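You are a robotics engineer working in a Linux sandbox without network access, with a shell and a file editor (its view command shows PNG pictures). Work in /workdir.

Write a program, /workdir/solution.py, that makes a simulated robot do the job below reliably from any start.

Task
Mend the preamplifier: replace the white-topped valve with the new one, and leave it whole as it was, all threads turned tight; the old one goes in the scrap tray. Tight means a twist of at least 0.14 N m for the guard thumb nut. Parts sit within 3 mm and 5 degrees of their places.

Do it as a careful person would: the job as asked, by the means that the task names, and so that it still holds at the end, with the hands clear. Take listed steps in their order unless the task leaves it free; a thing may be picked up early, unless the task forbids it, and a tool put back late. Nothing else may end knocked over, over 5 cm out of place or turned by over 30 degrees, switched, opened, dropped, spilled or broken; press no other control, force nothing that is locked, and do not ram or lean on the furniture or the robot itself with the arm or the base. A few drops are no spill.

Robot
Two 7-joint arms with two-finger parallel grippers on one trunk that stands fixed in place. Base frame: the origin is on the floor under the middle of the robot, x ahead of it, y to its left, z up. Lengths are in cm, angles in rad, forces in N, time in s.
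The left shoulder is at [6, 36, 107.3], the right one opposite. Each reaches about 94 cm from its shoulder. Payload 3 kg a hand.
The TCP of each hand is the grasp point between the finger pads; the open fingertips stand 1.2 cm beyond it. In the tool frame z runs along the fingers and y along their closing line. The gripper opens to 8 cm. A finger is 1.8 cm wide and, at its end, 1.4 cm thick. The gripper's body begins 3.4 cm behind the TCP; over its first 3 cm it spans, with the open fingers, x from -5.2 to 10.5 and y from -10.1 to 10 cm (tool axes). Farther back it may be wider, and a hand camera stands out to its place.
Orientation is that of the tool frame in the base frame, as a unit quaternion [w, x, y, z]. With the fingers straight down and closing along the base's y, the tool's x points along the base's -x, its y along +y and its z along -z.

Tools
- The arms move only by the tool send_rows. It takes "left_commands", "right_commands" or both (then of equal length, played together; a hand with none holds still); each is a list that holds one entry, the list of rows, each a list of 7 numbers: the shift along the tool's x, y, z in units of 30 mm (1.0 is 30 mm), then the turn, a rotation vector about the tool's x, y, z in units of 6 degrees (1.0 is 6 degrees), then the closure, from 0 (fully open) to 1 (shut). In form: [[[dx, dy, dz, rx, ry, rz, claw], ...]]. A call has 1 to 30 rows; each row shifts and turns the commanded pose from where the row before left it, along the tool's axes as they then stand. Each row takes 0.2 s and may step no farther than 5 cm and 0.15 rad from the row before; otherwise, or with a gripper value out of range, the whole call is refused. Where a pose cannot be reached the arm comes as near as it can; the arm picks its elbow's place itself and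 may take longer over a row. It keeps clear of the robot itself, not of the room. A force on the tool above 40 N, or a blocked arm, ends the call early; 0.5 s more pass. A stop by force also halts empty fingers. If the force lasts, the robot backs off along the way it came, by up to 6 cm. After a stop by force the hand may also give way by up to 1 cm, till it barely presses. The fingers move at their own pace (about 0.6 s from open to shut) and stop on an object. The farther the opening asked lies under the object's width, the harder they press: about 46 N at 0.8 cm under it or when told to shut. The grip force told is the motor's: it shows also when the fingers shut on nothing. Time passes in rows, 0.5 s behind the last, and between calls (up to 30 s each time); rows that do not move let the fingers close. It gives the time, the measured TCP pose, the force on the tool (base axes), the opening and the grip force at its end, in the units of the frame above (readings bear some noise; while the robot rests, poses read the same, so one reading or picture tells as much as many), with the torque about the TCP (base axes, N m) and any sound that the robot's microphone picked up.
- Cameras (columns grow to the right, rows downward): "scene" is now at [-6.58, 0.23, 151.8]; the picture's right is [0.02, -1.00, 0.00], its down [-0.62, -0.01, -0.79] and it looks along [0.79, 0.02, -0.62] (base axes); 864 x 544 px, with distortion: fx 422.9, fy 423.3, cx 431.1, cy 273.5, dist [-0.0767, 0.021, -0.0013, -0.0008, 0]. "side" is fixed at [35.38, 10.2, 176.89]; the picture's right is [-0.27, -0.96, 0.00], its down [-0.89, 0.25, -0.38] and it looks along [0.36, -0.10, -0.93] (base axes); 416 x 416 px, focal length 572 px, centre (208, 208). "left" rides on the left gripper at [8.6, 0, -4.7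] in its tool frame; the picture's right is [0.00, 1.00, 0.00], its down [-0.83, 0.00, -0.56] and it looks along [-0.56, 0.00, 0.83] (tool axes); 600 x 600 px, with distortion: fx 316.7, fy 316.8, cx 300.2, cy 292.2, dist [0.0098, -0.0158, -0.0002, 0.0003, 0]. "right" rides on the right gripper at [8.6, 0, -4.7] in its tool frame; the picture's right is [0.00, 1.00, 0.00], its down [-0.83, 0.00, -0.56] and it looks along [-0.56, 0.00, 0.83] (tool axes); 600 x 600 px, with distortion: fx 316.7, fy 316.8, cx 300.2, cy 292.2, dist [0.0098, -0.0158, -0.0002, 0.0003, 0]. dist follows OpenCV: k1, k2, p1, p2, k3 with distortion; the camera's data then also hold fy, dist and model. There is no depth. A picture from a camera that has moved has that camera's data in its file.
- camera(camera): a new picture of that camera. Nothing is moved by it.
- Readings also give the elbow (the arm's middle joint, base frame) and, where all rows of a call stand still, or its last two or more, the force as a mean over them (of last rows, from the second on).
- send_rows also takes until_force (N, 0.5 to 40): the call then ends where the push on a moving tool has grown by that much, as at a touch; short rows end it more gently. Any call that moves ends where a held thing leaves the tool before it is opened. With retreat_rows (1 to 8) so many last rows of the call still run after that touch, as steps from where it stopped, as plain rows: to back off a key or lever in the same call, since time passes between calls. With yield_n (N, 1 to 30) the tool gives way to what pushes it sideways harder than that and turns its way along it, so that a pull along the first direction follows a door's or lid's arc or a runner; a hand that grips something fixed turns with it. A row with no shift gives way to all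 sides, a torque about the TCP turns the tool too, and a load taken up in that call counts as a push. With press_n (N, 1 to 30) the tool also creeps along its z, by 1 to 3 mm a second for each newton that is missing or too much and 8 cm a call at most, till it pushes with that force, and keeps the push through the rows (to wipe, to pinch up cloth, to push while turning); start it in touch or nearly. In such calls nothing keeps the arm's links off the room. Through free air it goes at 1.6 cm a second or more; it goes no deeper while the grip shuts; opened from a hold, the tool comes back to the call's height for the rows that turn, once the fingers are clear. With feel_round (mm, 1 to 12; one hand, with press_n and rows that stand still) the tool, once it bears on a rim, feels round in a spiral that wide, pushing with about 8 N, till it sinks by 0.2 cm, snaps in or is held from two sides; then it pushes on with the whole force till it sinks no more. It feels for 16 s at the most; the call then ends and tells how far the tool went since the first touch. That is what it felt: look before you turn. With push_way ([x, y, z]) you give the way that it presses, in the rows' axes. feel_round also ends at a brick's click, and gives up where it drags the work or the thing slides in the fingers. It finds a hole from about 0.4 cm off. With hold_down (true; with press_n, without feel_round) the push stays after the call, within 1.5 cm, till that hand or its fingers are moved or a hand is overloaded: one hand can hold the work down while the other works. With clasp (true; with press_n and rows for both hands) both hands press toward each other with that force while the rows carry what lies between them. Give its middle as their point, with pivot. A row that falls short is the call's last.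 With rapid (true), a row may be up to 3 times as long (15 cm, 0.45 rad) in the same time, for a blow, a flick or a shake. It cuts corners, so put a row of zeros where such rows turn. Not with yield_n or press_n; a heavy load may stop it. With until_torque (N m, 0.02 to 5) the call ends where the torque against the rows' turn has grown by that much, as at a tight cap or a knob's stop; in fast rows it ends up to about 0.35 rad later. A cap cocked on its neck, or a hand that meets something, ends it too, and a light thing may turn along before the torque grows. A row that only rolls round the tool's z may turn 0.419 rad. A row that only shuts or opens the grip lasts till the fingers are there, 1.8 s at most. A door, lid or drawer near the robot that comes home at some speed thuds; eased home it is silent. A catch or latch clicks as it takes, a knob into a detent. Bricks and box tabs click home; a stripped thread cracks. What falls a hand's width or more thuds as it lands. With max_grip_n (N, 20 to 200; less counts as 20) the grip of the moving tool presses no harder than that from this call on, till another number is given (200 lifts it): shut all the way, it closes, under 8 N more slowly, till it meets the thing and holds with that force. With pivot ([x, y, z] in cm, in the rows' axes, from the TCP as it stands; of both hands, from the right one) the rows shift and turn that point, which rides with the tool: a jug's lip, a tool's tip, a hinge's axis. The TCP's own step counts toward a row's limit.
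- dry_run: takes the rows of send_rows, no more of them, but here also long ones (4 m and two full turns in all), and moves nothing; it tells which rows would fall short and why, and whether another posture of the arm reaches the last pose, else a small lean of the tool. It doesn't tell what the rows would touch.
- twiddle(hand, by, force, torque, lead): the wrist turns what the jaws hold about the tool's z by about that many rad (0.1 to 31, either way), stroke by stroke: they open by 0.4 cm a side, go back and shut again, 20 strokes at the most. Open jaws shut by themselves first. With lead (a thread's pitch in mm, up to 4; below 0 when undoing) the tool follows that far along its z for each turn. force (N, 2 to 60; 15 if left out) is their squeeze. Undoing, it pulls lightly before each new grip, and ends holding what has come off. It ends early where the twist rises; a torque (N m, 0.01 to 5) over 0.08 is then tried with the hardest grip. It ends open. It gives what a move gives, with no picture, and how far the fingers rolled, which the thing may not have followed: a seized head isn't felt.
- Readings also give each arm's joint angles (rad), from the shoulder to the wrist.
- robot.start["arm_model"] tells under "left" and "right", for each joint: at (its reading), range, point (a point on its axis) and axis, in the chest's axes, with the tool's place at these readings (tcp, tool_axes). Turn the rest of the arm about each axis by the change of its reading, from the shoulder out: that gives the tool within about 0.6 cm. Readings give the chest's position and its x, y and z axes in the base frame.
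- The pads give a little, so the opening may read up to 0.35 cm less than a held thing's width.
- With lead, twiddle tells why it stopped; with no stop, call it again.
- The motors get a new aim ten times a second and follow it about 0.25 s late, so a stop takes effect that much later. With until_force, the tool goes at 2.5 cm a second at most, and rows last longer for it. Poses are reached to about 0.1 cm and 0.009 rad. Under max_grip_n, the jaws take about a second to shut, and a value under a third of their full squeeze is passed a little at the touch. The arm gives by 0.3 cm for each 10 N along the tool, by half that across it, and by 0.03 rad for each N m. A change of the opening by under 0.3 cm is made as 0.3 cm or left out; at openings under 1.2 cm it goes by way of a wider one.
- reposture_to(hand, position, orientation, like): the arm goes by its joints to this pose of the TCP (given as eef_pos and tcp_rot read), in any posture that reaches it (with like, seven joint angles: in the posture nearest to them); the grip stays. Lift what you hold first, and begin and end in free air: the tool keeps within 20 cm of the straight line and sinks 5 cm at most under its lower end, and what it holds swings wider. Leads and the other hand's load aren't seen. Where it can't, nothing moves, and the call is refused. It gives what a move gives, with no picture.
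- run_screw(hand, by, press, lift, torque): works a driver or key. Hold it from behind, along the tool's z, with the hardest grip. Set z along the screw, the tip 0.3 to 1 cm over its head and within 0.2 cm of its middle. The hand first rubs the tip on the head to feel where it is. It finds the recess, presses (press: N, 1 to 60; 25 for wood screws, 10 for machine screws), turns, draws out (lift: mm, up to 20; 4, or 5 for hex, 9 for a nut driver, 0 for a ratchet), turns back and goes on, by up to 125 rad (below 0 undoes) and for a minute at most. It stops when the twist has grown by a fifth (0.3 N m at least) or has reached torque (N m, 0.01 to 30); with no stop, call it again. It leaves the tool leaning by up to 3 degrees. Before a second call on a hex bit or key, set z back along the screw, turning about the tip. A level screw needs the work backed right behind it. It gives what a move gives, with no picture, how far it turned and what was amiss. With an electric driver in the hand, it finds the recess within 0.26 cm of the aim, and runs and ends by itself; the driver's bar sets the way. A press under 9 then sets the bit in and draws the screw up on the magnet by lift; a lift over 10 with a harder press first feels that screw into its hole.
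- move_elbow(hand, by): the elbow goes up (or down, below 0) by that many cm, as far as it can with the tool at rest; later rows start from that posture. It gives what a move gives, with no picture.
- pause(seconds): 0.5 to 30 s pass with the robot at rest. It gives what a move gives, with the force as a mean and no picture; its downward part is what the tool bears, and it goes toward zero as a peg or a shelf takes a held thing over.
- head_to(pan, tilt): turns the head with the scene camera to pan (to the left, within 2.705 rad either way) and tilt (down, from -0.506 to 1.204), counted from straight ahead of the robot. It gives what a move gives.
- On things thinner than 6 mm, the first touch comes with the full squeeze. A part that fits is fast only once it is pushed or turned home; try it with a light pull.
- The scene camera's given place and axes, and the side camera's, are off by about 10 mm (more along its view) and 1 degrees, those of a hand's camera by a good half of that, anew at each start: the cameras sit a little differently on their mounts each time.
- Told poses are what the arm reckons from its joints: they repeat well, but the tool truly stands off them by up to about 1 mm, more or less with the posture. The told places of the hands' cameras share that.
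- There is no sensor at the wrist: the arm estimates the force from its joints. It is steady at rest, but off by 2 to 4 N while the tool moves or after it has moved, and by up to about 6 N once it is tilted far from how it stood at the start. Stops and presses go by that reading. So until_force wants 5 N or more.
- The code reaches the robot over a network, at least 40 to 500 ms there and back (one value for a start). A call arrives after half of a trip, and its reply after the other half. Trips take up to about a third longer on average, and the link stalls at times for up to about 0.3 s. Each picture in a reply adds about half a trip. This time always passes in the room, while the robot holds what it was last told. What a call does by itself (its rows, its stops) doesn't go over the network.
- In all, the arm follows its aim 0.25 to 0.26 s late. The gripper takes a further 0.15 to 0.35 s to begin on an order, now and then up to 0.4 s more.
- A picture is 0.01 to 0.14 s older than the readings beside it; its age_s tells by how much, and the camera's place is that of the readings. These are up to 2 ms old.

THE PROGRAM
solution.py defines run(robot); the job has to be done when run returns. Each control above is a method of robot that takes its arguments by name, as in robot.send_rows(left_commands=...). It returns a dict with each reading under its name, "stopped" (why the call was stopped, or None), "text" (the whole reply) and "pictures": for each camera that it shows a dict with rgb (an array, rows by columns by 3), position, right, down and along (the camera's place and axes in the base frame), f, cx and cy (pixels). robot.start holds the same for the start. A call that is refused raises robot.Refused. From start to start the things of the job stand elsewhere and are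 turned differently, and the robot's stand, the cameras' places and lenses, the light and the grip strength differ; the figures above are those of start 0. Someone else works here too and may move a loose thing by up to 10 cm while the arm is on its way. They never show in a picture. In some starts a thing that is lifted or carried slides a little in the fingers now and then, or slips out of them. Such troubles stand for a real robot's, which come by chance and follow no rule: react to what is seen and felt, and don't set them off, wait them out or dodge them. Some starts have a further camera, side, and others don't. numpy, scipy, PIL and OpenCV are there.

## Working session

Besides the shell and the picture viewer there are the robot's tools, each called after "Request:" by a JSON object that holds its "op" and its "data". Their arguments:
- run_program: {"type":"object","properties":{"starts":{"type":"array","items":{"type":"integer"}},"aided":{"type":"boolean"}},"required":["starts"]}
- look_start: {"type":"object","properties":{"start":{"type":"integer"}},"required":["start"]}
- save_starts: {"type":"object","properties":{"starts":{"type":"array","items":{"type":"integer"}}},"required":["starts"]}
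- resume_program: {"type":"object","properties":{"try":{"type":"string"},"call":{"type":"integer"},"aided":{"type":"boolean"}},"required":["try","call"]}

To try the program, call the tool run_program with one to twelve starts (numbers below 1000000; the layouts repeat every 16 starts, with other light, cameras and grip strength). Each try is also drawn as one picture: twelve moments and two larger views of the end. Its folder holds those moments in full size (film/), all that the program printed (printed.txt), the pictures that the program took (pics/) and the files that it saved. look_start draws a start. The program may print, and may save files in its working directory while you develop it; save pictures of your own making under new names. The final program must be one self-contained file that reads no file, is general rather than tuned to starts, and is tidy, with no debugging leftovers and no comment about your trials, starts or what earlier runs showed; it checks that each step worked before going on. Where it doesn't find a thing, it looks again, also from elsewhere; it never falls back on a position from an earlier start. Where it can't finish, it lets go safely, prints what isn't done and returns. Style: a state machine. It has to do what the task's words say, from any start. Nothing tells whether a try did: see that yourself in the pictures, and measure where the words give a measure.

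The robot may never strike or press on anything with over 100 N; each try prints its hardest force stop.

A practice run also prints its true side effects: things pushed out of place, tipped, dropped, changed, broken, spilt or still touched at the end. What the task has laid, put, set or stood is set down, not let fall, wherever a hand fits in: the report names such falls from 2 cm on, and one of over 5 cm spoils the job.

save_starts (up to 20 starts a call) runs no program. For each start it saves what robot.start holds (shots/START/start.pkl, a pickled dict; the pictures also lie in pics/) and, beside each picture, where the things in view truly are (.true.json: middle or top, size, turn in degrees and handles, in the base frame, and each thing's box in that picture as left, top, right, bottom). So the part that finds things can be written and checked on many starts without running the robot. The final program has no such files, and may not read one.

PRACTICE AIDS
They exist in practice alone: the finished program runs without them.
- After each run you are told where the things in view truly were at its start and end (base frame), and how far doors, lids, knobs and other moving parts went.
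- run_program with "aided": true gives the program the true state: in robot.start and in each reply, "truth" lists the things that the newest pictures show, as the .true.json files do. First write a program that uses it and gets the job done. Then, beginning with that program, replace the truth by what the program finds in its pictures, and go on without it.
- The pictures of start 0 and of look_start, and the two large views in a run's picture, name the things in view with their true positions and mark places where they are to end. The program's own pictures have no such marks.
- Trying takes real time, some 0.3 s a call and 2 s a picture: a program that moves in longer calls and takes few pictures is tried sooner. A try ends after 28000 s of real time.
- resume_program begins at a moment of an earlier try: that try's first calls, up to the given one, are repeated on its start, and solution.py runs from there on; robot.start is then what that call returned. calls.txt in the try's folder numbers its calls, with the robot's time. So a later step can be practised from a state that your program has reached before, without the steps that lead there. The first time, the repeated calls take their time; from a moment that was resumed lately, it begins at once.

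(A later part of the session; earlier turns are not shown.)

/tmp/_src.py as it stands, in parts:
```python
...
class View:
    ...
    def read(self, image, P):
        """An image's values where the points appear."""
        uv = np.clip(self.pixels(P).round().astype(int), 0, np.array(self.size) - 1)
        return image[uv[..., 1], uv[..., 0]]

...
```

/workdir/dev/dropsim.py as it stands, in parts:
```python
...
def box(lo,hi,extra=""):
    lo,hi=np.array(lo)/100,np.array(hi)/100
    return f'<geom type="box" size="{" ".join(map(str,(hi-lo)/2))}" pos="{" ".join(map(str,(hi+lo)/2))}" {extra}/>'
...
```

```bash
cd /workdir && sed -n 301,570p src/60_job.py
```

```text
    def lay_handier(self, valve, ways):
        """Picks up an awkwardly lying valve anyhow and lays it down to suit one of the ways (an arm and its grips)."""
        self.pick_up(valve)
        self.park(valve, [(self.holder.middle, 9)], lambda goals: self.suit(valve, goals, ways) - np.abs(goals[:, 1, 2]) / 2)

    def stand_valve(self):
        valve, seats = self.new, all_round(self.holder.pose @ IN_HOLDER)
        if valve.parent in (self.holder, self.amp):
            return State.UNDO_NUTS
        self.need(valve, self.holder)
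        placer = self.nearest_arm(self.holder.middle)
        fitting = self.rate(placer, valve, seats, VALVE_CROSSWISE, 4).max(1) > -np.inf
        ways = [(placer, list(itertools.compress(VALVE_CROSSWISE, fitting))), (self.other(placer), [VALVE_BY_BASE])]
        if valve.parent and not self.holds(valve, (*VALVE_CROSSWISE, VALVE_BY_BASE, VALVE_BY_TOP)):
            self.lay_handier(valve, ways)
        if not any(self.take(valve, grips, seats if arm is placer else (), [arm]) for arm, grips in ways):
            self.lay_handier(valve, ways)
            return State.STAND_VALVE
        if self.has_slid(valve) > 0.7 and self.grips[valve] is not VALVE_BY_TOP:
            self.lay_handier(valve, ways)
            return State.STAND_VALVE
        if self.grips[valve] is VALVE_BY_BASE:
            self.hand_over(valve, VALVE_BY_TOP)
        self.into_holder(all_round(self.holder.pose @ IN_HOLDER))
        return State.UNDO_NUTS

    def scrap_valve(self):
        valve, taker = self.old, self.nearest_arm(self.tray.middle)
        over_tray = (np.abs(carry(inv(self.tray.pose), valve.middle)) < TRAY_INSIDE)[:2].all()
        if valve.parent is self.tray or valve.lost or valve.dropped and over_tray:
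            if self.tray_is_filled():
                valve.attach(self.tray)
                self.room.parts[:] = [part for part in self.room.parts if part is not valve]
                return State.FIT_VALVE
            self.drop(valve)
            self.room.parts[:] = dict.fromkeys([*self.room.parts, valve])
            raise Trouble("the old valve is not in the tray")
        self.need(self.tray)
        ways = [(arm, [VALVE_BY_BASE]) for arm in (taker, self.other(taker))]
        if valve.parent and not self.take(valve, VALVE_GRIPS, arms=[self.other(taker)], lifts=(5, 0)):
            raise Trouble("no grip suits the old valve")
        if not any(self.take(valve, grips, arms=[arm]) for arm, grips in ways):
            self.pick_up(valve)
        if valve.parent is not taker and self.holds(valve, [VALVE_BY_BASE, *VALVE_GRIPS]):
            self.hand_over(valve, VALVE_BY_TOP if self.holds(valve, [VALVE_BY_BASE]) else VALVE_BY_BASE)
        arm, goal = valve.parent, self.place_in_tray(valve)
        if goal is None:
            self.lay_handier(valve, ways)
            return State.SCRAP_VALVE
        local = inv(self.tray.pose) @ goal
        self.travel(arm, raised(goal @ inv(valve.local), 5))
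        self.review(arm, self.tray)
        arm.settle(raised(self.tray.pose @ local @ inv(valve.local), 5))
        self.way_out = arm, arm.pose[:3, 3]
        arm.creep(self.tray.pose @ local @ inv(valve.local))
        self.let_go(valve, self.tray, None, 8)
        self.room.parts.remove(valve)
        return State.SCRAP_VALVE

    def place_in_tray(self, valve):
        """The lowest pose within the tray's walls at which the fingers can open over its rim."""
        low, high = np.array([(-1.3, -0.9, 2.9, -30, -10, -30), (1.3, 0.9, 5.2, 30, 25, 30)])
        squarely = itertools.product([0.3], [0], np.arange(3.0, 5.0, 0.1), [0], (4, 8, 12, -8, -28, -36, -44), (0, 180))
        rows = np.vstack([list(squarely), self.room.dice.uniform(low, high, (2500, 6))])
        yaw, dip, roll = rows.T[3:]
        places = pose(rows[:, :3]) @ turn(EZ, yaw) @ turn(EY, 90 + dip) @ turn(EZ, roll) @ shift(z=-4.1)
        P = places[:, :3, :3] @ VALVE.skin.T + places[:, :3, 3:]
        fingers = carry(inv(valve.local), skin(finger_shapes(self.grips[valve].opening), 9))
        inside = ((np.abs(P[:, :2]).max(2) < TRAY_INSIDE[:2] - 0.35).all(1) & (P[:, 2].min(1) > TRAY_INSIDE[2] + 0.5)
                  & ((places[:, 2, :3] @ fingers.T).min(1) + places[:, 2, 3] > TRAY_RIM + 0.35))
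        costs = (np.abs(rows - (0.3, 0, 0, 0, 12, 0)) @ (0.4, 0.3, 2.0, 0.01, 0.03, 0.01))[inside]
        goals = np.concatenate([self.tray.pose @ turn(EZ, yaw) @ places[inside] for yaw in (0, 180)])
        return self.best_goal(valve, goals, 4, np.tile(costs, 2))

    def tray_is_filled(self):
        """Whether something covers a good part of the tray's red floor."""
        arm = self.nearest_arm(self.tray.middle)
        for yaw in (0, 50 * arm.side):
            view = self.gaze(arm, self.tray.middle, yaw, 20)
            if view:
                self.review(arm, self.tray, view)
                floor = carry(self.tray.pose, lattice(np.linspace(-5, 5, 21), np.linspace(-2.5, 2.5, 11), [2.0]))
                if view.tint("red", floor[view.shows(floor)]).mean() < 0.87:
                    return True
        return False

    def find_stripe(self, arm):
        """Looks round the valve in the holder till two views agree on its stripe, and turns its model's -x side to that."""
        valve, yaws, sightings = self.new, [yaw * arm.side for yaw in (0, 75, -75, -135, 130, 35, -40)], []
        for _ in range(12):
            view = yaws and self.gaze(arm, carry(valve.pose, (0, 0, 3)), yaws.pop(0), 17)
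            if not view:
                continue
            T, support = self.measure([self.review(arm, self.holder, view)], valve, 0.1)
            if support > 0.25:
                valve.pose = T
            angle, square = stripe(view, valve.pose, self.room.bodies([valve]))
            if angle is None:
                continue
            angle, yaw = angle + heading(valve.pose[:3, 0]) - 180, heading(-arm.pose[:3, 0])
            agreeing = [(a, s) for a, s, y in sightings if abs(wrap(a - angle)) < 14 and abs(wrap(y - yaw)) > 12]
            if agreeing:
                weights = np.array([(s - 0.4) ** 3 for _, s in [(angle, square), *agreeing]])
                angle += weights @ [0, *(wrap(a - angle) for a, _ in agreeing)] / weights.sum()
                valve.pose = valve.pose @ turn(EZ, angle - heading(valve.pose[:3, 0]))
                return True
            sightings.append((angle, square, yaw))
            yaws[:0] = [angle] if abs(wrap(angle - yaw)) > 20 else [yaw - 22 * np.sign(wrap(yaw - angle) or 1)]
        return False

    def fit_valve(self):
        valve, seat = self.new, self.old.seat
        if valve in self.fast:
            return State.FIT_SHIELD
        if valve.parent is self.amp and not self.take(valve, VALVE_GRIPS):
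            raise Trouble("the loose valve can't be reached")
        if valve.parent in self.arms:
            self.into_holder(all_round(self.holder.pose @ IN_HOLDER))
        if valve.parent is not self.holder:
            return State.STAND_VALVE
        found = self.find_stripe(self.nearest_arm(valve.middle))
        if not (found and self.take(valve, VALVE_GRIPS, [self.amp.pose @ seat])):
            goals = [valve.pose @ turn(EZ, yaw) for yaw in (-135, -90, 90, 135, 180)]
            if not self.take(valve, VALVE_GRIPS, goals):
                raise Trouble("no grip suits the valve in the holder")
            self.into_holder(goals)
            return State.FIT_VALVE
        self.holder.kind = HOLDER
        goal = self.feel_in(valve, self.amp, seat, INTO_SOCKET)
        self.snap_home(valve, (27, 30))
        self.fast.add(valve)
        self.let_go(valve, self.amp, goal, 5)
        return State.FIT_SHIELD

    # ------------------------------------------------------------ the guard

    def is_aside(self, part):
        flat = part.parent is None and part.known and not part.kind.propped
        return flat and part.pose[2, 3] - part.kind.rest[2, 3] < self.room.height + 0.3

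    def reach_for_nut(self, nut):
        choice = self.choose(nut, NUT_GRIPS, joint_room=1.5)
        if choice is None:
            raise Trouble(f"the {nut.name} can't be reached")
        self.reach_for(choice[0], nut, choice[1])
        return choice

    def undo_nuts(self):
        for nut in self.nuts:
            if nut.parent is self.amp:
                arm, grip = self.reach_for_nut(nut)
                if not any("come off" in arm.twiddle(by=-12.5, force=20, torque=0.5, lead=-PITCH_MM)["text"] for _ in range(6)):
                    raise Trouble(f"the {nut.name} does not come off")
                nut.pose = arm.pose @ inv(grip.pose)
                self.close_on(arm, nut, grip)
                self.lift(arm, 3)
            self.take_off(nut, NUT_GRIPS, 3)
        return State.LIFT_PLATE

    def take_off(self, part, grips, lift):
        if not self.is_aside(part):
            if part.parent is None:
                self.pick_up(part)
            elif not self.take(part, grips, lifts=(lift, 0)):
                raise Trouble(f"the {part.name} can't be reached")
            self.set_aside(part)

    def lift_plate(self):
        self.take_off(self.plate, PLATE_GRIPS, 4)
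        return State.LIFT_SHIELD

    def lift_shield(self):
        self.take_off(self.shield, SHIELD_GRIPS, 11.5)
        return State.SCRAP_VALVE

    def rearrange(self, part, grips):
        """Lays a part down anew, so that it can be taken by one of the grips; one that has toppled is turned over."""
        if not self.take(part, UPENDING.get(part.kind, []), lifts=(3, 0)):
            self.pick_up(part)
        grips = UPENDING.get(part.kind, grips)
        ways = [(self.nearest_arm(self.amp.middle), grips[::1 + len(grips) // 7])]
        self.park(part, [(self.holder.middle, 6)], lambda goals: self.suit(part, goals, ways))

    def put_back(self, part, grips, seats, socket, joint_room=0.45):
        """Fetches a part and lowers it onto the first of the lists of seats that can be reached. It stays in the hand."""
        for locals_ in seats if part.kind is part.kinds[0] else ():
            goals = [self.amp.pose @ local for local in locals_]
            if self.take(part, grips, goals, lifts=(4, socket.depth + 2)) and self.holds(part, grips):
                goal = self.best_goal(part, goals, socket.depth + 2, 0.0, joint_room)
                if goal is not None:
                    return self.feel_in(part, self.amp, inv(self.amp.pose) @ goal, socket)
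        self.rearrange(part, grips)
        raise Replan(f"the {part.name} had to be laid down anew")

    def fit_shield(self):
        shield = self.shield
        if shield not in self.fast:
            if shield.parent is self.amp:
                self.take(shield, SHIELD_GRIPS, lifts=(11.5, 0))
            goal = self.put_back(shield, SHIELD_GRIPS, ([shield.seat], all_round(shield.seat, 45)), OVER_VALVE)
            self.snap_home(shield, (18, 27, 30))
            self.fast.add(shield)
            self.let_go(shield, self.amp, goal, 4.5)
        return State.FIT_PLATE

    def fit_plate(self):
        plate = self.plate
        if not self.sits(plate, 0.45):
            goal = self.put_back(plate, PLATE_GRIPS, ([plate.seat], all_round(plate.seat, 180)), OVER_STUDS)
            self.let_go(plate, self.amp, goal, 4)
        return State.TIGHTEN_NUTS

    def proves_tight(self, arm):
        """Turns the nut between the fingers slowly with the hardest grip; a tight one resists almost at once."""
        arm.jaws(0)
        stopped = arm.play(path(arm.pose, arm.pose @ turn(EZ, 22), degrees=0.8)[0], until_torque=TIGHT)
        arm.jaws(NUT_GRIPS[0].opening)
        return bool(stopped) and "torque" in stopped

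    def tighten_nuts(self):
        for nut in self.nuts[::-1]:
            if nut in self.fast:
                continue
            if self.sits(nut, THREAD + 0.35):
                arm = self.reach_for_nut(nut)[0]
            else:
                self.put_back(nut, NUT_GRIPS, [all_round(raised(nut.seat, THREAD), 30)], ON_STUD, 1.5)
                arm = nut.parent
                if self.has_slid(nut) > 0.3:
                    hand = nut.pose @ self.grips[nut].pose
                    arm.jaws(self.grips[nut].opening)
                    arm.move(hand)
            nut.attach(self.amp, self.amp.pose @ nut.seat)
            for done in range(6):
                reply = arm.twiddle(by=12.5 if done < 3 else 6, force=35, torque=TIGHT, lead=PITCH_MM)
                if (reply["stopped"] or done > 2) and self.proves_tight(arm):
                    break
            else:
                raise Trouble(f"the {nut.name} does not come tight")
            self.fast.add(nut)
            self.back_out()
        return State.INSPECT

    def inspect(self):
        """Looks at the finished guard from two sides: each of its parts has to sit as low as it did."""
        arm = self.nearest_arm(self.amp.middle)
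        views = list(filter(None, [self.gaze(arm, carry(self.amp.pose, (0, 0, 13)), yaw, 17, 20) for yaw in (-25, 25)]))
        for view in views[-1:]:
            self.review(arm, self.amp, view)
        for part in (self.plate, *self.nuts) if views else ():
            move, support = fit(views, [part.body], part.pose, (0.1, 0.1, 0.3, 0, 0, 0), self.room.bodies([part]))
            if support < 0.3 or move[2, 3] > 0.35:
                self.fast.discard(part)
                print(f"The {part.name} does not look seated.")
                return State.TIGHTEN_NUTS
        return State.DONE


def run(robot):
    Job(robot).run()
```

```bash
cd /workdir && cat src/20_vision.py && awk 'length > 120 {print FILENAME": "FNR": "length}' src/*.py | wc -l && awk 'length > 130 {print FILENAME": "FNR": "length}' src/*.py
```

```text
# ---------------------------------------------------------------- seeing


class Camera:
    """What is learnt about a hand's camera: how it truly sits on its mount, and the bench's colour in it."""

    def __init__(self):
        self.fix, self.wood = np.eye(4), None


class View:
    """A hand camera's picture, free of distortion, with the hand as it stood."""

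    def __init__(self, picture, camera, hand, gap):
        self.K = np.array([[picture["f"], 0, picture["cx"]], [0, picture.get("fy", picture["f"]), picture["cy"]], [0, 0, 1]])
        self.size = picture["rgb"].shape[1::-1]
        maps = cv2.initUndistortRectifyMap(self.K, np.array(picture.get("dist", np.zeros(5)), float), None,
                                           self.K, self.size, cv2.CV_32FC1)
        rgb = cv2.remap(np.ascontiguousarray(picture["rgb"], np.float32), *maps, cv2.INTER_CUBIC, borderMode=cv2.BORDER_REPLICATE)
        self.rgb = cv2.GaussianBlur(rgb.clip(0, 255), (0, 0), 0.7)
        self.told = frame(*(picture[k] for k in ("position", "right", "down", "along")))
        self.camera, self.hand, self.gap, self.tints = camera, hand, gap, None
        self.masks = [(PALM + finger_shapes(gap, 0.15), hand)]

    @property
    def eye(self):
        return self.told @ self.camera.fix

    def pixels(self, P):
        Q = carry(inv(self.eye), P)
        return Q[..., :2] / np.maximum(Q[..., 2:], 0.1) * self.K.diagonal()[:2] + self.K[:2, 2]

    def read(self, image, P):
        """An image's values where the points appear."""
        uv = np.clip(self.pixels(P).round().astype(int), 0, np.array(self.size) - 1)
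        return image[uv[..., 1], uv[..., 0]]

    def sort_colours(self, bench, bodies=()):
        """Rates each pixel for each tint, against the wood at these points of the bench."""
        bench = bench[self.shows(bench, bodies)]
        if len(bench) > 40:
            self.camera.wood = np.median(self.read(self.rgb, bench), 0)
        wood = np.median(self.rgb, (0, 1)) if self.camera.wood is None else self.camera.wood
        q = np.log((cv2.GaussianBlur(self.rgb, (0, 0), 1.1) + 2) / (wood + 2)).astype(np.float32)
        light, warm, cool = q.mean(-1), q[..., 0] - q[..., 1], q[..., 2] - q[..., 1]
        above = lambda value, limit, span: np.clip(0.5 + (value - limit) / span, 0, 1)
        grey, red = above(cool - warm, 0.15, 0.14), above(warm, 0.35, 0.3)
        tints = {"grey": grey, "red": red, "pale": grey * above(light, -0.4, 0.3),
                 "dark": grey * above(-light, 0.3, 0.3), "black": np.maximum(grey * above(-light, 0.6, 0.4), above(-light, 0.9, 0.4)),
                 "dim": above(-light, 0.2, 0.6), "shade": above(-light, 0.7, 0.5),
                 "wood": (1 - grey) * (1 - red) * above(light, -0.9, 0.3),
                 "brass": (1 - red) * (1 - grey) * np.maximum(above(-cool, 0.12, 0.12), 0.7 * above(-light, 0.3, 0.2))}
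        self.tints = {name: (255 * share).astype(np.uint8) for name, share in tints.items()}

    def tint(self, name, P, treat=lambda image: image):
        """How much of a tint the picture has where the points appear, from 0 to 1."""
        return self.read(treat(self.tints[name]), P) / 255

    def shows(self, P, bodies=(), border=3):
        """Which points are in the picture and hidden neither by the masks (hands and their loads) nor by the bodies."""
        uv = self.pixels(P)
        inside = (uv > border).all(-1) & (uv < np.array(self.size) - border).all(-1) & (carry(inv(self.eye), P)[..., 2] > 1)
        return inside & ~hidden([*self.masks, *bodies], self.eye[:3, 3], P)

    def open_area(self, margin):
        """The pixels that the hand leaves free."""
        mask = np.ones(self.size[::-1], np.uint8)
        for s in PALM + finger_shapes(self.gap):
            P = carry(self.hand, s.skin(1.0))
            P = P[carry(inv(self.eye), P)[:, 2] > 1.0]
            cv2.fillConvexPoly(mask, cv2.convexHull(self.pixels(P).round().astype(np.int32)), 0)
        return cv2.erode(mask, np.ones((2 * margin + 1,) * 2, np.uint8), borderValue=1)


def stereo(a, b):
    """The points that two views from side by side (a left of b) agree on."""
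    base = b.eye[:3, 3] - a.eye[:3, 3]
    down = unit(np.cross(a.eye[:3, 2], base))
    level = frame(a.eye[:3, 3], unit(base), down, np.cross(unit(base), down))
    warps = [a.K @ level[:3, :3].T @ v.eye[:3, :3] @ np.linalg.inv(v.K) for v in (a, b)]
    pad = lambda image: cv2.copyMakeBorder(image, 0, 0, 96, 0, cv2.BORDER_CONSTANT)
    left, right = (pad(cv2.warpPerspective(v.rgb, H, a.size).astype(np.uint8))
                   for v, H in zip((a, b), warps))
    free = [cv2.warpPerspective(v.open_area(22), H, a.size, flags=cv2.INTER_NEAREST) for v, H in zip((a, b), warps)]
    matcher = cv2.StereoSGBM_create(0, 96, 7, P1=600, P2=4000, disp12MaxDiff=1, preFilterCap=31, uniquenessRatio=15,
                                    speckleWindowSize=150, speckleRange=1, mode=cv2.STEREO_SGBM_MODE_HH)
    disparity = matcher.compute(left, right)[:, 96:] / 16.0
    v, u = np.nonzero((disparity > 12) & (free[0] > 0))
    d = disparity[v, u]
    good = (u - d > 6) & (free[1][v, np.maximum(u - d, 0).astype(int)] > 0)
    depth = a.K[0, 0] * np.linalg.norm(base) / d
    Q = np.stack([(u - a.K[0, 2]) / a.K[0, 0], (v - a.K[1, 2]) / a.K[1, 1], np.ones_like(d)], 1) * depth[:, None]
    return carry(level, Q[good])


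def outline(view, bodies, others):
    """The visible points of the bodies' outline: their places, pixels and normals, and the pixels that each
    moves along its normal for a cm's move along x, y and z."""
    eye, points, tangents = view.eye, [np.zeros((0, 3))], [np.zeros((0, 3))]
    for shapes, T in bodies:
        local = carry(inv(T), eye[:3, 3])
        step = np.clip(np.linalg.norm(local - (0, 0, 4)) / 70, 0.12, 0.6)
        for shape in shapes:
            for P, D in shape.outline(local, step):
                points.append(carry(T, P))
                tangents.append(D @ T[:3, :3].T)
    P, D = np.vstack(points), np.vstack(tangents)
    seen = view.shows(P, [*bodies, *others], 5)
    P, D = P[seen], D[seen]
    uv, Q = view.pixels(P), carry(inv(eye), P)
    normals = unit(view.pixels(P + 0.01 * D) - uv)[:, ::-1] * (1, -1)
    g = normals * view.K.diagonal()[:2] / Q[:, 2:]
    return P, uv, normals, np.column_stack([g, -(g * Q[:, :2]).sum(1) / Q[:, 2]]) @ eye[:3, :3].T


def slopes(view, uv, normals, width):
    """How steeply the colour changes along each normal, in half-pixel steps from -width to width; more so in the dark."""
    along, profile = np.arange(-width - 0.5, width + 0.51, 0.5), 0
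    for off in (-1.5, 0, 1.5):
        at = (uv[:, None] + along[:, None] * normals[:, None] + off * normals[:, None, ::-1] * (-1, 1)).astype(np.float32)
        profile = profile + cv2.remap(view.rgb, at[..., 0], at[..., 1], cv2.INTER_LINEAR, borderMode=cv2.BORDER_REPLICATE) / 3
    boost = np.clip(130 / (profile.mean((1, 2)) + 35), 1, 2)
    return np.linalg.norm(profile[:, 2:] - profile[:, :-2], axis=2) * boost[:, None]


def nearest_edges(slope):
    """For each row of slopes, how far from the middle the likeliest edge lies (px), and how strong it is."""
    along = (np.arange(slope.shape[1]) - slope.shape[1] // 2) / 2
    peak = (slope[:, 1:-1] >= slope[:, 2:]) & (slope[:, 1:-1] > slope[:, :-2])
    merit = np.where(peak, np.sqrt(slope[:, 1:-1]) * np.exp(-0.5 * (along[1:-1] / (0.6 * along[-1])) ** 2), 0)
    k, row = merit.argmax(1) + 1, np.arange(len(slope))
    a, b, c = slope[row, k - 1], slope[row, k], slope[row, k + 1]
    found = merit.max(1) > 0
    return (along[k] + 0.25 * (a - c) / np.minimum(a - 2 * b + c, -1e-6)) * found, b * found


def vote(J, slope):
    """The move, in units of its spread, that puts most of the outline on edges; J gives the pixels for a unit."""
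    dice, every = np.random.default_rng(0), 1 + len(J) // 500
    J, gain = J[::every], np.tanh(slope[::every] / 18).astype(np.float32)
    moves, rows = np.vstack([np.zeros(12), dice.normal(0, 0.85, (2500, 12))]), np.arange(len(J))
    free = np.abs(J).max(0) > 0
    for blur, scatter in ((3.0, 0.25), (2.0, 0.12), (1.0, 0.05), (1.0, 0.0)):
        soft = cv2.GaussianBlur(gain, (0, 1), blur)
        k = np.clip((2 * moves @ J.T + gain.shape[1] / 2).astype(int), 0, gain.shape[1] - 1)
        score = soft[rows, k].mean(1) - 0.006 * (moves[:, free] ** 2).sum(1)
        moves = moves[np.argsort(-score)[:30]]
        moves = np.vstack([moves, np.repeat(moves, 30, 0) + dice.normal(0, scatter, (900, 12))])
    return moves[0]


def fit(views, bodies, about, spread, others=(), camera=None):
    """Moves the bodies as one till their outline lies on the pictures' edges.

    They move in the frame `about`; `spread` gives the likely size of that move along and round each of its axes
    (cm, degrees; 0 forbids it). With `camera`, its place on the hand is corrected as well.
    Gives the move and the share of the outline that has an edge under it.
    """
    spread = np.r_[spread[:3], np.radians(spread[3:]), np.r_[0.5, 0.5, 0.7, [0.01] * 3] * (camera is not None)]
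    total, start, support = np.zeros(12), np.eye(4) if camera is None else camera.fix, 0.0
    for width in (40, 4, 2.5, 2, 2) if camera is None else (40, 12, 9, 6, 4, 3, 3, 2, 2, 2, 2):
        here = about @ twist(total[:6])
        levers, slope = [], []
        for view in views:
            P, uv, normals, g = outline(view, [(s, here @ inv(about) @ T) for s, T in bodies], others)
            if len(P):
                lever = [np.hstack([g @ F[:3, :3], np.cross(P - F[:3, 3], g) @ F[:3, :3]]) for F in (here, view.eye)]
                levers.append(np.hstack([lever[0], -lever[1]]) * spread)
                slope.append(slopes(view, uv, normals, width))
        if sum(map(len, levers)) < 12:
            return np.eye(4), 0.0
        J, slope = np.vstack(levers), np.vstack(slope)
        if width > 20:
            step = vote(J, slope)
        else:
            off, strength = nearest_edges(slope)
            before, left, trust = total / np.maximum(spread, 1e-9), off * 0.4, np.clip((strength - 4) / 10, 0, 1)
            for _ in range(8):
                weight = trust / (1 + (left / max(0.45, width / 5)) ** 2) ** 2
                step = np.linalg.solve(J.T @ (J * weight[:, None]) + 2 * np.eye(12), J.T @ (weight * off) - 2 * before)
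                left = off - J @ step
            support = float(np.mean(trust * (np.abs(left) < 1.2)))
        total += step * spread
        if camera is not None:
            camera.fix = start @ twist(total[6:])
    return about @ twist(total[:6]) @ inv(about), support


def likeness(views, kind, T, moves, seen):
    """How well the colours suit a part at T, shifted by each of the moves; `seen` tells which view shows which."""
    score = np.ones(len(moves))
    groups = [(tint, carry(T, P), 0.0) for tint, P in kind.tints.items()] + [("wood", kind.border(T), 0.35)]
    for tint, P, floor in groups:
        shares = [view.tint(tint, moves[:, None] + P).mean(1) for view in views]
        score *= floor + (1 - floor) * (shares * seen).sum(0) / np.maximum(seen.sum(0), 1)
    return score


def resemblance(views, kind, T, others, riders=()):
    """The likeness at one pose, from the points that show; None where no view shows most of the part."""
    groups = [(tint, carry(T, P), 0.0) for tint, P in kind.tints.items()]
    views = [view for view in views if view.shows(np.vstack([P for _, P, _ in groups]), others).mean() > 0.7]
    score = 1.0
    for tint, P, floor in groups + [("wood", kind.border(T), 0.35)] if views else ():
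        own = [s for s in solids(kind.shapes) if s.distance(carry(inv(T), P)).min() > 0.05]
        shown = np.concatenate([view.tint(tint, P[view.shows(P, [*others, *riders, (own, T)])]) for view in views])
        score *= floor + (1 - floor) * (float(shown.mean()) if len(shown) else 0.8)
    return score if views else None


def search(views, kind, places, others, riders=(), tries=7):
    """Looks for a part that rests at one of the places: by colour, then by outline. Gives its pose and a rating.

    `riders` are bodies that it carries, in its own frame.
    """
    rest, guesses, best, tried = kind.rest, [], (None, 0.0), []
    middle = places + carry(rest, kind.middle)
    seen = np.array([view.shows(middle, others) for view in views]) & (distance(others, middle) > 0.8)
    near = [view.tint(next(iter(kind.tints)), middle, lambda image: cv2.blur(image, (25, 25))) for view in views]
    keep = (near * seen).sum(0) > 0.06 * seen.sum(0)
    for yaw in kind.yaws if keep.any() else ():
        score = likeness(views, kind, turn(EZ, yaw) @ rest, places[keep], seen[:, keep])
        guesses += [(score[k], places[keep][k], yaw) for k in np.argsort(-score)[:60] if score[k] > 0.12]
    for _, place, yaw in sorted(guesses, key=lambda guess: -guess[0]):
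        if len(tried) == tries:
            break
        if any(np.linalg.norm(place - p) < 1.6 and abs(wrap(yaw - y)) < 25 for p, y in tried):
            continue
        tried.append((place, yaw))
        F = pose(place) @ turn(EZ, yaw)
        bodies = [(shapes, F @ rest @ T) for shapes, T in [(kind.shapes, np.eye(4)), *riders]]
        spread = (0.8, 0.8, 0.6, 9, 9, 10) if kind.propped else (0.8, 0.8, 0, 0, 0, 0 if kind.round else 10)
        move, support = fit(views, bodies, F @ pose(carry(rest, kind.middle)), spread, others)
        alike = resemblance(views, kind, move @ F @ rest, others, [(shapes, move @ T) for shapes, T in bodies[1:]])
        rating = support * (alike or 0.0) ** 0.5 - 0.07 * kind.propped
        if rating > best[1]:
            best = move @ F @ rest, rating
    return best


def stripe(view, T, others):
    """Where the white stripe is on a standing valve's base: degrees round its axis, and how squarely it was seen."""
    angles = np.radians(np.arange(0, 360, 1.5))
    out = np.stack([np.cos(angles), np.sin(angles), 0 * angles], 1)
    P = carry(T, 1.58 * out + np.linspace(1.8, 3.0, 7)[:, None, None] * EZ)
    facing = out @ T[:3, :3].T @ unit((view.eye[:3, 3] - T[:3, 3]) * (1, 1, 0))
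    uv = view.pixels(P).astype(np.float32)
    light = np.median(np.log(cv2.remap(view.rgb.mean(2), uv[..., 0], uv[..., 1], cv2.INTER_LINEAR) + 5), 0)
    ridge = (light - np.maximum(np.roll(light, 10), np.roll(light, -10))) * ((facing > 0.45) & view.shows(P, others).all(0))
    k = ridge.argmax()
    if ridge[k] < 0.25:
        return None, 0.0
    near = np.arange(-7, 8)
    weight = np.maximum(np.take(light, k + near, mode="wrap") - light[k] + 0.6 * ridge[k], 0)
    return 1.5 * (k + near @ weight / weight.sum()), facing[k]


66
src/20_vision.py: 49: 134
src/40_room.py: 159: 131
src/40_room.py: 170: 132
src/40_room.py: 174: 138
src/40_room.py: 205: 133
src/40_room.py: 211: 133
src/40_room.py: 274: 137
src/50_skills.py: 175: 138
src/50_skills.py: 383: 147
src/50_skills.py: 454: 132
src/50_skills.py: 472: 150
src/60_job.py: 59: 133
src/60_job.py: 123: 132
```

```bash
cd /workdir && cat dev/mcreal.py && echo ------- && cat dev/mcjudge.py && echo ------ && cat dev/off.py
```

```text
"""falls along the planned routes, by my own drop model, and whether they can be recovered: mcreal.py LAYOUTS n out"""
_argv = __import__("sys").argv
_s = open("/workdir/dev/mc.py").read(); exec(_s[:_s.index("tot = Counter()")])
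import mujoco
_d = open("/workdir/dev/dropsim.py").read(); exec(_d[_d.index("def cyl"):_d.index("def model")])
SN = []; _play = Arm.play
def play2(self, poses, **o):
    j = J[0]; load = j.room.load(self); poses = list(poses)
    if load and not o and apart(self.pose, poses[-1])[0] > 0.5:
        if not SN or SN[-1]["grip"] is not j.grips[load] or SN[-1]["part"] is not load or SN[-1].get("done"):
            SN.append(dict(grip=j.grips[load], part=load, poses=[load.pose], state={p: (p.parent, p.local, p.kind) for p in j.room.parts}))
        SN[-1]["poses"] += [T @ load.local for T in poses]
    return _play(self, poses, **o)
Arm.play = play2
_lg2 = Worker.let_go
def lg2(s, *a):
    if SN: SN[-1]["done"] = True
    _lg2(s, *a)
Worker.let_go = lg2
def geoms(shapes):
    return "".join(box(s.lo, s.hi) if isinstance(s, Box) else f'<geom type="sphere" size="0.0139" pos="0 0 0.0681"/>' if isinstance(s, Dome) else cyl(s.r, s.z0, s.z1, *s.centre[:2]) for s in solids(shapes))
def world(j, part, name):
    a0 = j.amp.pose[:3, 3]; xml = ""
    for p in j.room.parts:
        if p is part: continue
        T = p.pose; g = geoms(p.kind.shapes) if p is not j.tray else box((-6.17, -3.6, 0), (6.17, 3.6, .4)) + "".join(box((s * 5.7, -3.6, 0), (s * 5.7 + s * .47, 3.6, 2.4)).replace('size="-', 'size="') + box((-6.17, min(s * 3.2, s * 3.6), 0), (6.17, max(s * 3.2, s * 3.6), 2.4)) for s in (-1, 1))
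        xml += f'<body pos="{" ".join(map(str, (T[:3, 3] - a0) / 100))}" quat="{" ".join(map(str, np.roll(Rotation.from_matrix(T[:3, :3]).as_quat(), 1)))}">{g}</body>'
    C = j.room.clutter - a0; foot = np.percentile(C[(C[:, 2] < 4) & (abs(C[:, 1]) < 15), 0], 30) - 0.3
    return mujoco.MjModel.from_xml_string(f'''<mujoco><option timestep="0.002" cone="elliptic" impratio="5" integrator="implicitfast"><flag multiccd="enable"/></option>
<default><geom solref="0.006 0.7" friction="0.5 0.003 0.0001" condim="6"/></default><worldbody>{box((-8.2, -75, -10), (32, 52.4 - a0[1], 0))}{box((32, -75, 0), (35, 45, 50))}
<geom type="box" size="0.002 0.22 0.15" pos="{(foot + 4.6) / 100} 0 0.143" euler="0 17 0"/>{cyl(5, 0, 10, 17, 48 - a0[1])}{xml}<body><freejoint/>{PARTS[name][0]}</body></worldbody></mujoco>''')
def classify(part, T, h):
    up = T[2, 2]; k0 = part.kinds[0]
    if k0 is NUT: return NUT if up > .95 else UPTURNED_NUT if up < -.95 else LYING_NUT if abs(up) < .35 else None
    if k0 is SHIELD: return SHIELD if up > .97 else LYING_SHIELD if abs(up) < .12 else PROPPED[SHIELD][0] if abs(up) < .8 else None
    if k0 is PLATE: return PLATE if abs(up) > .99 else PROPPED[PLATE][0] if abs(up) > .5 else None
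    return VALVE if abs(up) < .15 else PROPPED[VALVE][0] if abs(up) < .8 else None
def verdict2(j, part):
    grips = {NUT: NUT_GRIPS, SHIELD: SHIELD_GRIPS, PLATE: PLATE_GRIPS, VALVE: VALVE_CROSSWISE}[part.kinds[0]]
    if part.kind is part.kinds[0] and j.choose(part, grips, lifts=(4, 0)): return "direct"
    if j.choose(part, UPENDING.get(part.kind, []), lifts=(3, 0)): return "direct"
    P = [p for p in PINCHES if p.kind is part.kind.level]
    if any(j.choose(part, j.roomiest(a, part, P), arms=[a], lifts=(3, 0)) for a in sorted(j.arms, key=lambda arm: np.linalg.norm(arm.shoulder - part.middle))): return "aslant"
    return "drag" if max(j.plan_drag(a, part, [g for p in P for g in p.samples], BEARINGS.get(part.kind.level, []))[0] for a in j.arms) > -np.inf else "NONE"
if __name__ == "__main__":
  out = []
  for n in eval(_argv[1]):
    J[0] = j = load(f"/workdir/dev/st/{n}.pkl", n); RNG[0] = rng = np.random.default_rng(n); SN.clear(); allparts = list(j.room.parts)
    with contextlib.redirect_stdout(io.StringIO()): j.run(State.STAND_VALVE)
    a0 = j.amp.pose[:3, 3]
    for a in j.arms: put(a, a.home, a.home_joints)
    for c, sn in enumerate(SN):
        part = sn["part"]; name = part.name.split()[-1]; j.room.parts[:] = list(sn["state"])
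        for p, (parent, local, kind) in sn["state"].items(): p.parent, p.local, p.kind = parent, local, kind
        m = world(j, part, name); M = np.array(sn["poses"]); cen = M[:, :3, :3] @ part.kind.middle + M[:, :3, 3]; run = np.r_[0, np.cumsum(np.linalg.norm(np.diff(cen, axis=0), axis=1))]
        for k in range(int(_argv[2])):
            s = rng.uniform(4, min(run[-1], 30)); i = max(1, np.searchsorted(run, s)); T = M[i].copy(); step = cen[i] - cen[i - 1]; T[:3, 3] -= step * (run[i] - s) / max(run[i] - run[i - 1], 1e-6)
            if name != "nut" and np.hypot(*(T[:2, 3] - a0[:2])) < 0.4: continue
            d = mujoco.MjData(m); d.qpos[:3] = (T[:3, 3] - a0) / 100; d.qpos[3:] = np.roll((Rotation.from_rotvec(rng.normal(0, .04, 3)) * Rotation.from_matrix(T[:3, :3])).as_quat(), 1)
            d.qvel[:3] = step / 20 + rng.normal(0, .02, 3); d.qvel[3:] = rng.normal(0, 1, 3); mujoco.mj_forward(m, d)
            if d.ncon: continue
            for q in range(60):
                mujoco.mj_step(m, d, 50)
                if d.qpos[2] < -.12 or q > 3 and np.abs(d.qvel).max() < .03: break
            F = pose(d.qpos[:3] * 100 + a0, Rotation.from_quat(np.roll(d.qpos[3:], -1)).as_matrix())
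            if name == "plate" and F[2, 2] < 0: F = F @ shift(z=.98) @ turn(EY, 180)
            out.append((n, c, part.name, carry(T, part.kinds[0].middle) - a0, F, {p.name: (p.parent and p.parent.name, p.local, [a for a, b in KINDS.items() if b is p.kind][0]) for p in j.room.parts}))
  pickle.dump(out, open(_argv[3], "wb"))
-------
"""mcjudge.py FILE every [only NONE of FILE2]"""
_argv = __import__("sys").argv
_s = open("/workdir/dev/mcreal.py").read(); exec(_s[:_s.index('if __name__ == "__main__":\n  out')])
def setup(row):
    n, c, name, at_, F, state = row; J[0] = j = load(f"/workdir/dev/st/{n}.pkl", n); things = {p.name: p for p in j.room.parts}; j.room.parts[:] = [things[k] for k in state]
    for k, (parent, local, kind) in state.items(): things[k].parent, things[k].local, things[k].kind = things.get(parent), local, KINDS[kind]
    part = things[name]; part.parent, part.local = None, F; part.kind = classify(part, F, j.room.height) or part.kinds[0]
    return j, part
if __name__ == "__main__":
  rows = pickle.load(open(_argv[1], "rb"))[::int(_argv[2])]; res = []
  for row in rows:
    j, part = setup(row); F = row[4]; p = carry(F, part.kinds[0].middle) - j.amp.pose[:3, 3]; low = carry(F, part.kind.skin)[:, 2].min() - j.room.height
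    if p[2] < -3: v = "FLOOR"
    elif part is j.old and (np.abs(carry(inv(j.tray.pose), part.middle))[:2] < (5, 3)).all(): v = "direct"
    elif classify(part, F, 0) is None: v = "ODD"
    else: v = verdict2(j, part)
    res.append((row, v, p, low, [a for a, b in KINDS.items() if b is part.kind][0]))
    pickle.dump(res, open(_argv[3], "wb"))
------
"""offline harness: exec sources + hooks' restore with a fake robot"""
import glob, pickle, os, sys
_src = "".join(open(f).read() for f in sorted(glob.glob("/workdir/src/*.py")))
exec(compile(_src, "/tmp/_src.py", "exec")); open("/tmp/_src.py", "w").write(_src)
np.set_printoptions(suppress=True, precision=2, linewidth=200)
KINDS = {**{k: v for k, v in globals().items() if isinstance(v, Kind)}, **{f"PROPPED{i}_{n}": k for i, ks in enumerate(PROPPED.values()) for n, k in enumerate(ks)}}
GRIPS_ = lambda: {f"{k}": v for k, v in globals().items() if isinstance(v, Grip)}
_h = open("/workdir/dev/hooks.py").read()
exec(_h[_h.index("def restore("):_h.index("def run(robot)")])
class Fake:
    class Refused(Exception): pass
    def __init__(s, n): s.start = pickle.load(open(f"/workdir/shots/{n % 16}/start.pkl", "rb"))
def load(path, n=None):
    n = int(path.split("start")[1].split("/")[0]) if n is None else n
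    j = restore(Fake(n), pickle.load(open(path, "rb")))
    for a in j.arms: put(a, a.home, a.home_joints)
    return j
def put(a, T, q):
    x, y, z, w = Rotation.from_matrix(T[:3, :3]).as_quat()
    a.readings.update({f"{a.name}_eef_pos": T[:3, 3], f"{a.name}_tcp_rot": [w, x, y, z], f"{a.name}_joint angles": q})
def why(j, arm, poses, gap, lift, spare=()):
    poses = np.array(poses)
    d = np.linalg.norm(poses[:, :3, 3] - 21 * poses[:, :3, 2] - arm.shoulder, axis=1)
    hand, fingers = j.room.clearance(arm, poses, gap, spare=spare)
    up = j.room.clearance(arm, raised(poses, lift), gap, spare=spare)[0]
    room, fore = arm.reach(poses, lift)
    print(np.column_stack([d, hand, fingers, up, room, j.room.forearm_room(arm, fore)]))
def top(j, out="/tmp/top.png", extra=()):
    im = np.full((900, 1500, 3), 255, np.uint8); f = lambda P: np.stack([750 - P[:, 1] * 10, 900 - (P[:, 0] - 35) * 10], 1).astype(int)
    for u, v in f(j.room.wood): cv2.circle(im, (u, v), 2, (200, 220, 235), -1)
    cv2.rectangle(im, *f(j.room.corners).tolist(), (0, 0, 0))
    for (u, v), z in sorted(zip(f(j.room.clutter).tolist(), j.room.clutter[:, 2]), key=lambda t: -t[1]): cv2.circle(im, (u, v), 2, (int(min(255, (z - 80) * 8)), 0, int(max(0, 255 - (z - 80) * 8))), -1)
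    for p in [p for p in j.room.parts if p.placed]:
        for u, v in f(carry(p.pose, p.kind.skin)): cv2.circle(im, (u, v), 1, (0, 150, 0), -1)
    for P in extra:
        for u, v in f(P): cv2.circle(im, (u, v), 1, (255, 160, 0), -1)
    cv2.imwrite(out, im)
def at(run, call, masked=True):
    """job and view at a picture of a run"""
    path = glob.glob(f"/workdir/runs/{run}*/view_{call:04d}.pkl")[0]; d = pickle.load(open(path, "rb")); j = load(path)
    j.arms[0].readings.update(d["readings"]); arm = j.arms[d["arm"] == "right"]
    v = View({**d["pic"], "rgb": cv2.imdecode(d["pic"]["rgb"], 1)}, arm.camera, arm.pose, arm.gap)
    v.masks.append(j.other(arm).body)
    if masked: v.masks += [p.body for p in j.room.parts if p.parent in j.arms]
    if j.room.corners is not None: v.sort_colours(j.room.wood, j.room.bodies())
    return j, arm, v
def calls(run): return sorted(int(f[-8:-4]) for f in glob.glob(f"/workdir/runs/{run}*/view_*.pkl"))
exec(open("/workdir/dev/ds.py").read())
def logged(run, call):
    """job at the last state dump up to a call, arms as the log has them"""
    import re
    d = glob.glob(f"/workdir/runs/{run}*")[0]
    f = max((f for f in glob.glob(d + "/state_*") + glob.glob(d + "/view_*") if int(f[-8:-4]) <= call), key=lambda f: (int(f[-8:-4]), "state" in f)); j = load(f)
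    for l in open(d + "/log.txt"):
        m = re.match(r"\[(\d+) \d+s\]     ([lr]) .* p=\[(.*?)\].* gap=(\S+) q=\[(.*?)\]", l)
        if m and int(m[1]) <= call:
            a = j.arms[m[2] == "r"]; q = np.array(m[5].split(), float); T = a.chain.forward(q[None])[0][0]; T[:3, 3] = np.array(m[3].split(), float)
            put(a, T, q); a.readings[f"{a.name}_finger_gap"] = float(m[4])
    return j
```

```bash
cd /workdir && grep -n "def cyl" -A12 dev/dropsim.py | head -30; cat dev/mc.py | head -30; cat dev/sub.py
```

```text
4:def cyl(r,z0,z1,x=0,y=0,extra=""): return f'<geom type="cylinder" size="{r/100} {(z1-z0)/200}" pos="{x/100} {y/100} {(z0+z1)/200}" {extra}/>'
5-def box(lo,hi,extra=""):
6-    lo,hi=np.array(lo)/100,np.array(hi)/100
7-    return f'<geom type="box" size="{" ".join(map(str,(hi-lo)/2))}" pos="{" ".join(map(str,(hi+lo)/2))}" {extra}/>'
8-def valve(d='density="700"'): return cyl(0.92,0,1.4,extra=d)+cyl(1.53,1.4,3.38,extra=d)+f'<geom type="capsule" size="0.0139 0.017" pos="0 0 0.051" {d}/>'
9-PARTS={"nut":(cyl(0.65,0,0.39,extra='density="8000"')+cyl(1.05,0.39,1.51,extra='density="8000"'),0.8),
10- "plate":(box((-2.18,-6.8,0),(2.18,6.8,0.98),'density="1200"'),0.5),
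11- "shield":(cyl(1.92,0,8.65,extra='density="400"'),4.3),"valve":(valve(),4.1)}
12-def model(part,hx=2,hy=16,solref="0.006 0.6"):
13-    guard={"nut":3,"plate":2,"shield":1,"valve":0}[part]
14-    amp=box((-3.82,-7.95,0),(7.19,7.95,4.45))+box((4.17,-3.94,4.45),(6.88,3.94,8.41))+cyl(1.66,4.45,6.05)+"".join(cyl(0.5,4.45,13.4,y=y)+cyl(0.24,13.4,15.5,y=y) for y in(-5.6,5.6))
15-    if guard>=1: amp+='<geom type="capsule" size="0.0139 0.027" pos="0 0 0.087"/>'
16-    if guard>=2: amp+=cyl(1.92,4.45,13.1)
"""coverage of displaced / dropped parts: mc.py LAYOUTS trials"""
_argv = __import__("sys").argv
_s = open("/workdir/dev/plan.py").read(); exec(_s[:_s.index('if __name__ == "__main__"')])
import copy
class Halt(Exception): pass
def upto(j, state, stop):
    f = getattr(Job, stop.name.lower())
    def h(s): raise Halt
    setattr(Job, stop.name.lower(), h)
    try:
        with contextlib.redirect_stdout(io.StringIO()): j.run(state)
    except Halt: pass
    setattr(Job, stop.name.lower(), f)
    for a in j.arms: put(a, a.home, a.home_joints)
def place(j, part, rng, kind, near, radius):
    for _ in range(300):
        p = near + np.r_[rng.uniform(-1, 1, 2) * radius, 0]; p[2] = j.room.height
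        T = pose(p) @ turn(EZ, rng.uniform(0, 360)) @ kind.rest
        others = j.room.bodies([part])
        if part in j.nuts and j.amp.kind.shapes[0].distance(carry(inv(j.amp.pose), p + EZ)) < -0.6: T = raised(T, CHASSIS_TOP + .01)
        P = carry(T, kind.skin)
        if j.room.inset(p) > 1.5 and distance(others, P).min() > 0 and KDTree(j.room.clutter).query(P)[0].min() > 1.0 and KDTree(j.room.clutter[j.room.clutter[:, 2] < j.room.height + 4, :2]).query(P[:, :2])[0].min() > 0.7 and p[0] < j.amp.pose[0, 3] + 12:
            part.kind, part.pose = kind, T; return True
def verdict(j, part, grips):
    if part.kind is part.kinds[0] and j.choose(part, grips, lifts=(4, 0)): return "direct"
    if j.choose(part, UPENDING.get(part.kind, []), lifts=(3, 0)): return "upend"
    P = [p for p in PINCHES if p.kind is part.kind]
    if any(j.choose(part, j.roomiest(a, part, P), arms=[a], lifts=(3, 0)) for a in sorted(j.arms, key=lambda arm: np.linalg.norm(arm.shoulder - part.middle))): return "aslant"
    return "drag" if max(j.plan_drag(a, part, [g for p in P for g in p.samples], BEARINGS.get(part.kind, []))[0] for a in j.arms) > -np.inf else "NONE"
tot = Counter(); bad = []
def sub(p, a, b, n=1):
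    p = "/workdir/src/" + [f for f in __import__("os").listdir("/workdir/src") if f.startswith(str(p))][0] if "/" not in str(p) else p
    s = open(p).read(); assert s.count(a) >= 1, (p, a); open(p, "w").write(s.replace(a, b) if n == 0 else s.replace(a, b, n))
def span(p, a, b, new):
    p = "/workdir/src/" + [f for f in __import__("os").listdir("/workdir/src") if f.startswith(str(p))][0] if "/" not in str(p) else p
    s = open(p).read(); i = s.index(a); k = s.index(b, i) if b else len(s); open(p, "w").write(s[:i] + new + s[k:])
```

```bash
cd /workdir && python - <<'E'
s=open('dev/mcreal.py').read()
s=s.replace("*s.centre[:2]) for s in solids","*s.xy) for s in solids")
s=s.replace("""box((s * 5.7, -3.6, 0), (s * 5.7 + s * .47, 3.6, 2.4)).replace('size="-', 'size="')""","box((min(s * 5.7, s * 6.17), -3.6, 0), (max(s * 5.7, s * 6.17), 3.6, 2.4))")
open('dev/mcreal.py','w').write(s)
E
mkdir -p /tmp/mcr; cp -r src /tmp/src_044pre
export OMP_NUM_THREADS=1
(python dev/mcreal.py "range(0,16,2)" 4 /tmp/mcr/a.pkl > /tmp/mcr/a.log 2>&1 &) ; time python dev/mcreal.py "range(1,16,2)" 4 /tmp/mcr/b.pkl > /tmp/mcr/b.log 2>&1; tail -5 /tmp/mcr/a.log /tmp/mcr/b.log; ls -la /tmp/mcr
```

```text
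total 340
drwxr-xr-x  2 agent agent   4096 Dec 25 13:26 .
drwxrwxrwt 15 root  root    4096 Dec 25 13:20 ..
-rw-r--r--  1 agent agent      0 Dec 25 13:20 a.log
-rw-r--r--  1 agent agent 169274 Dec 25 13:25 a.pkl
-rw-r--r--  1 agent agent      0 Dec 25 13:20 b.log
-rw-r--r--  1 agent agent 166603 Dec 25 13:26 b.pkl
real	5m32.984s
user	5m30.443s
sys	0m0.422s
tail: option used in invalid context -- 5
```

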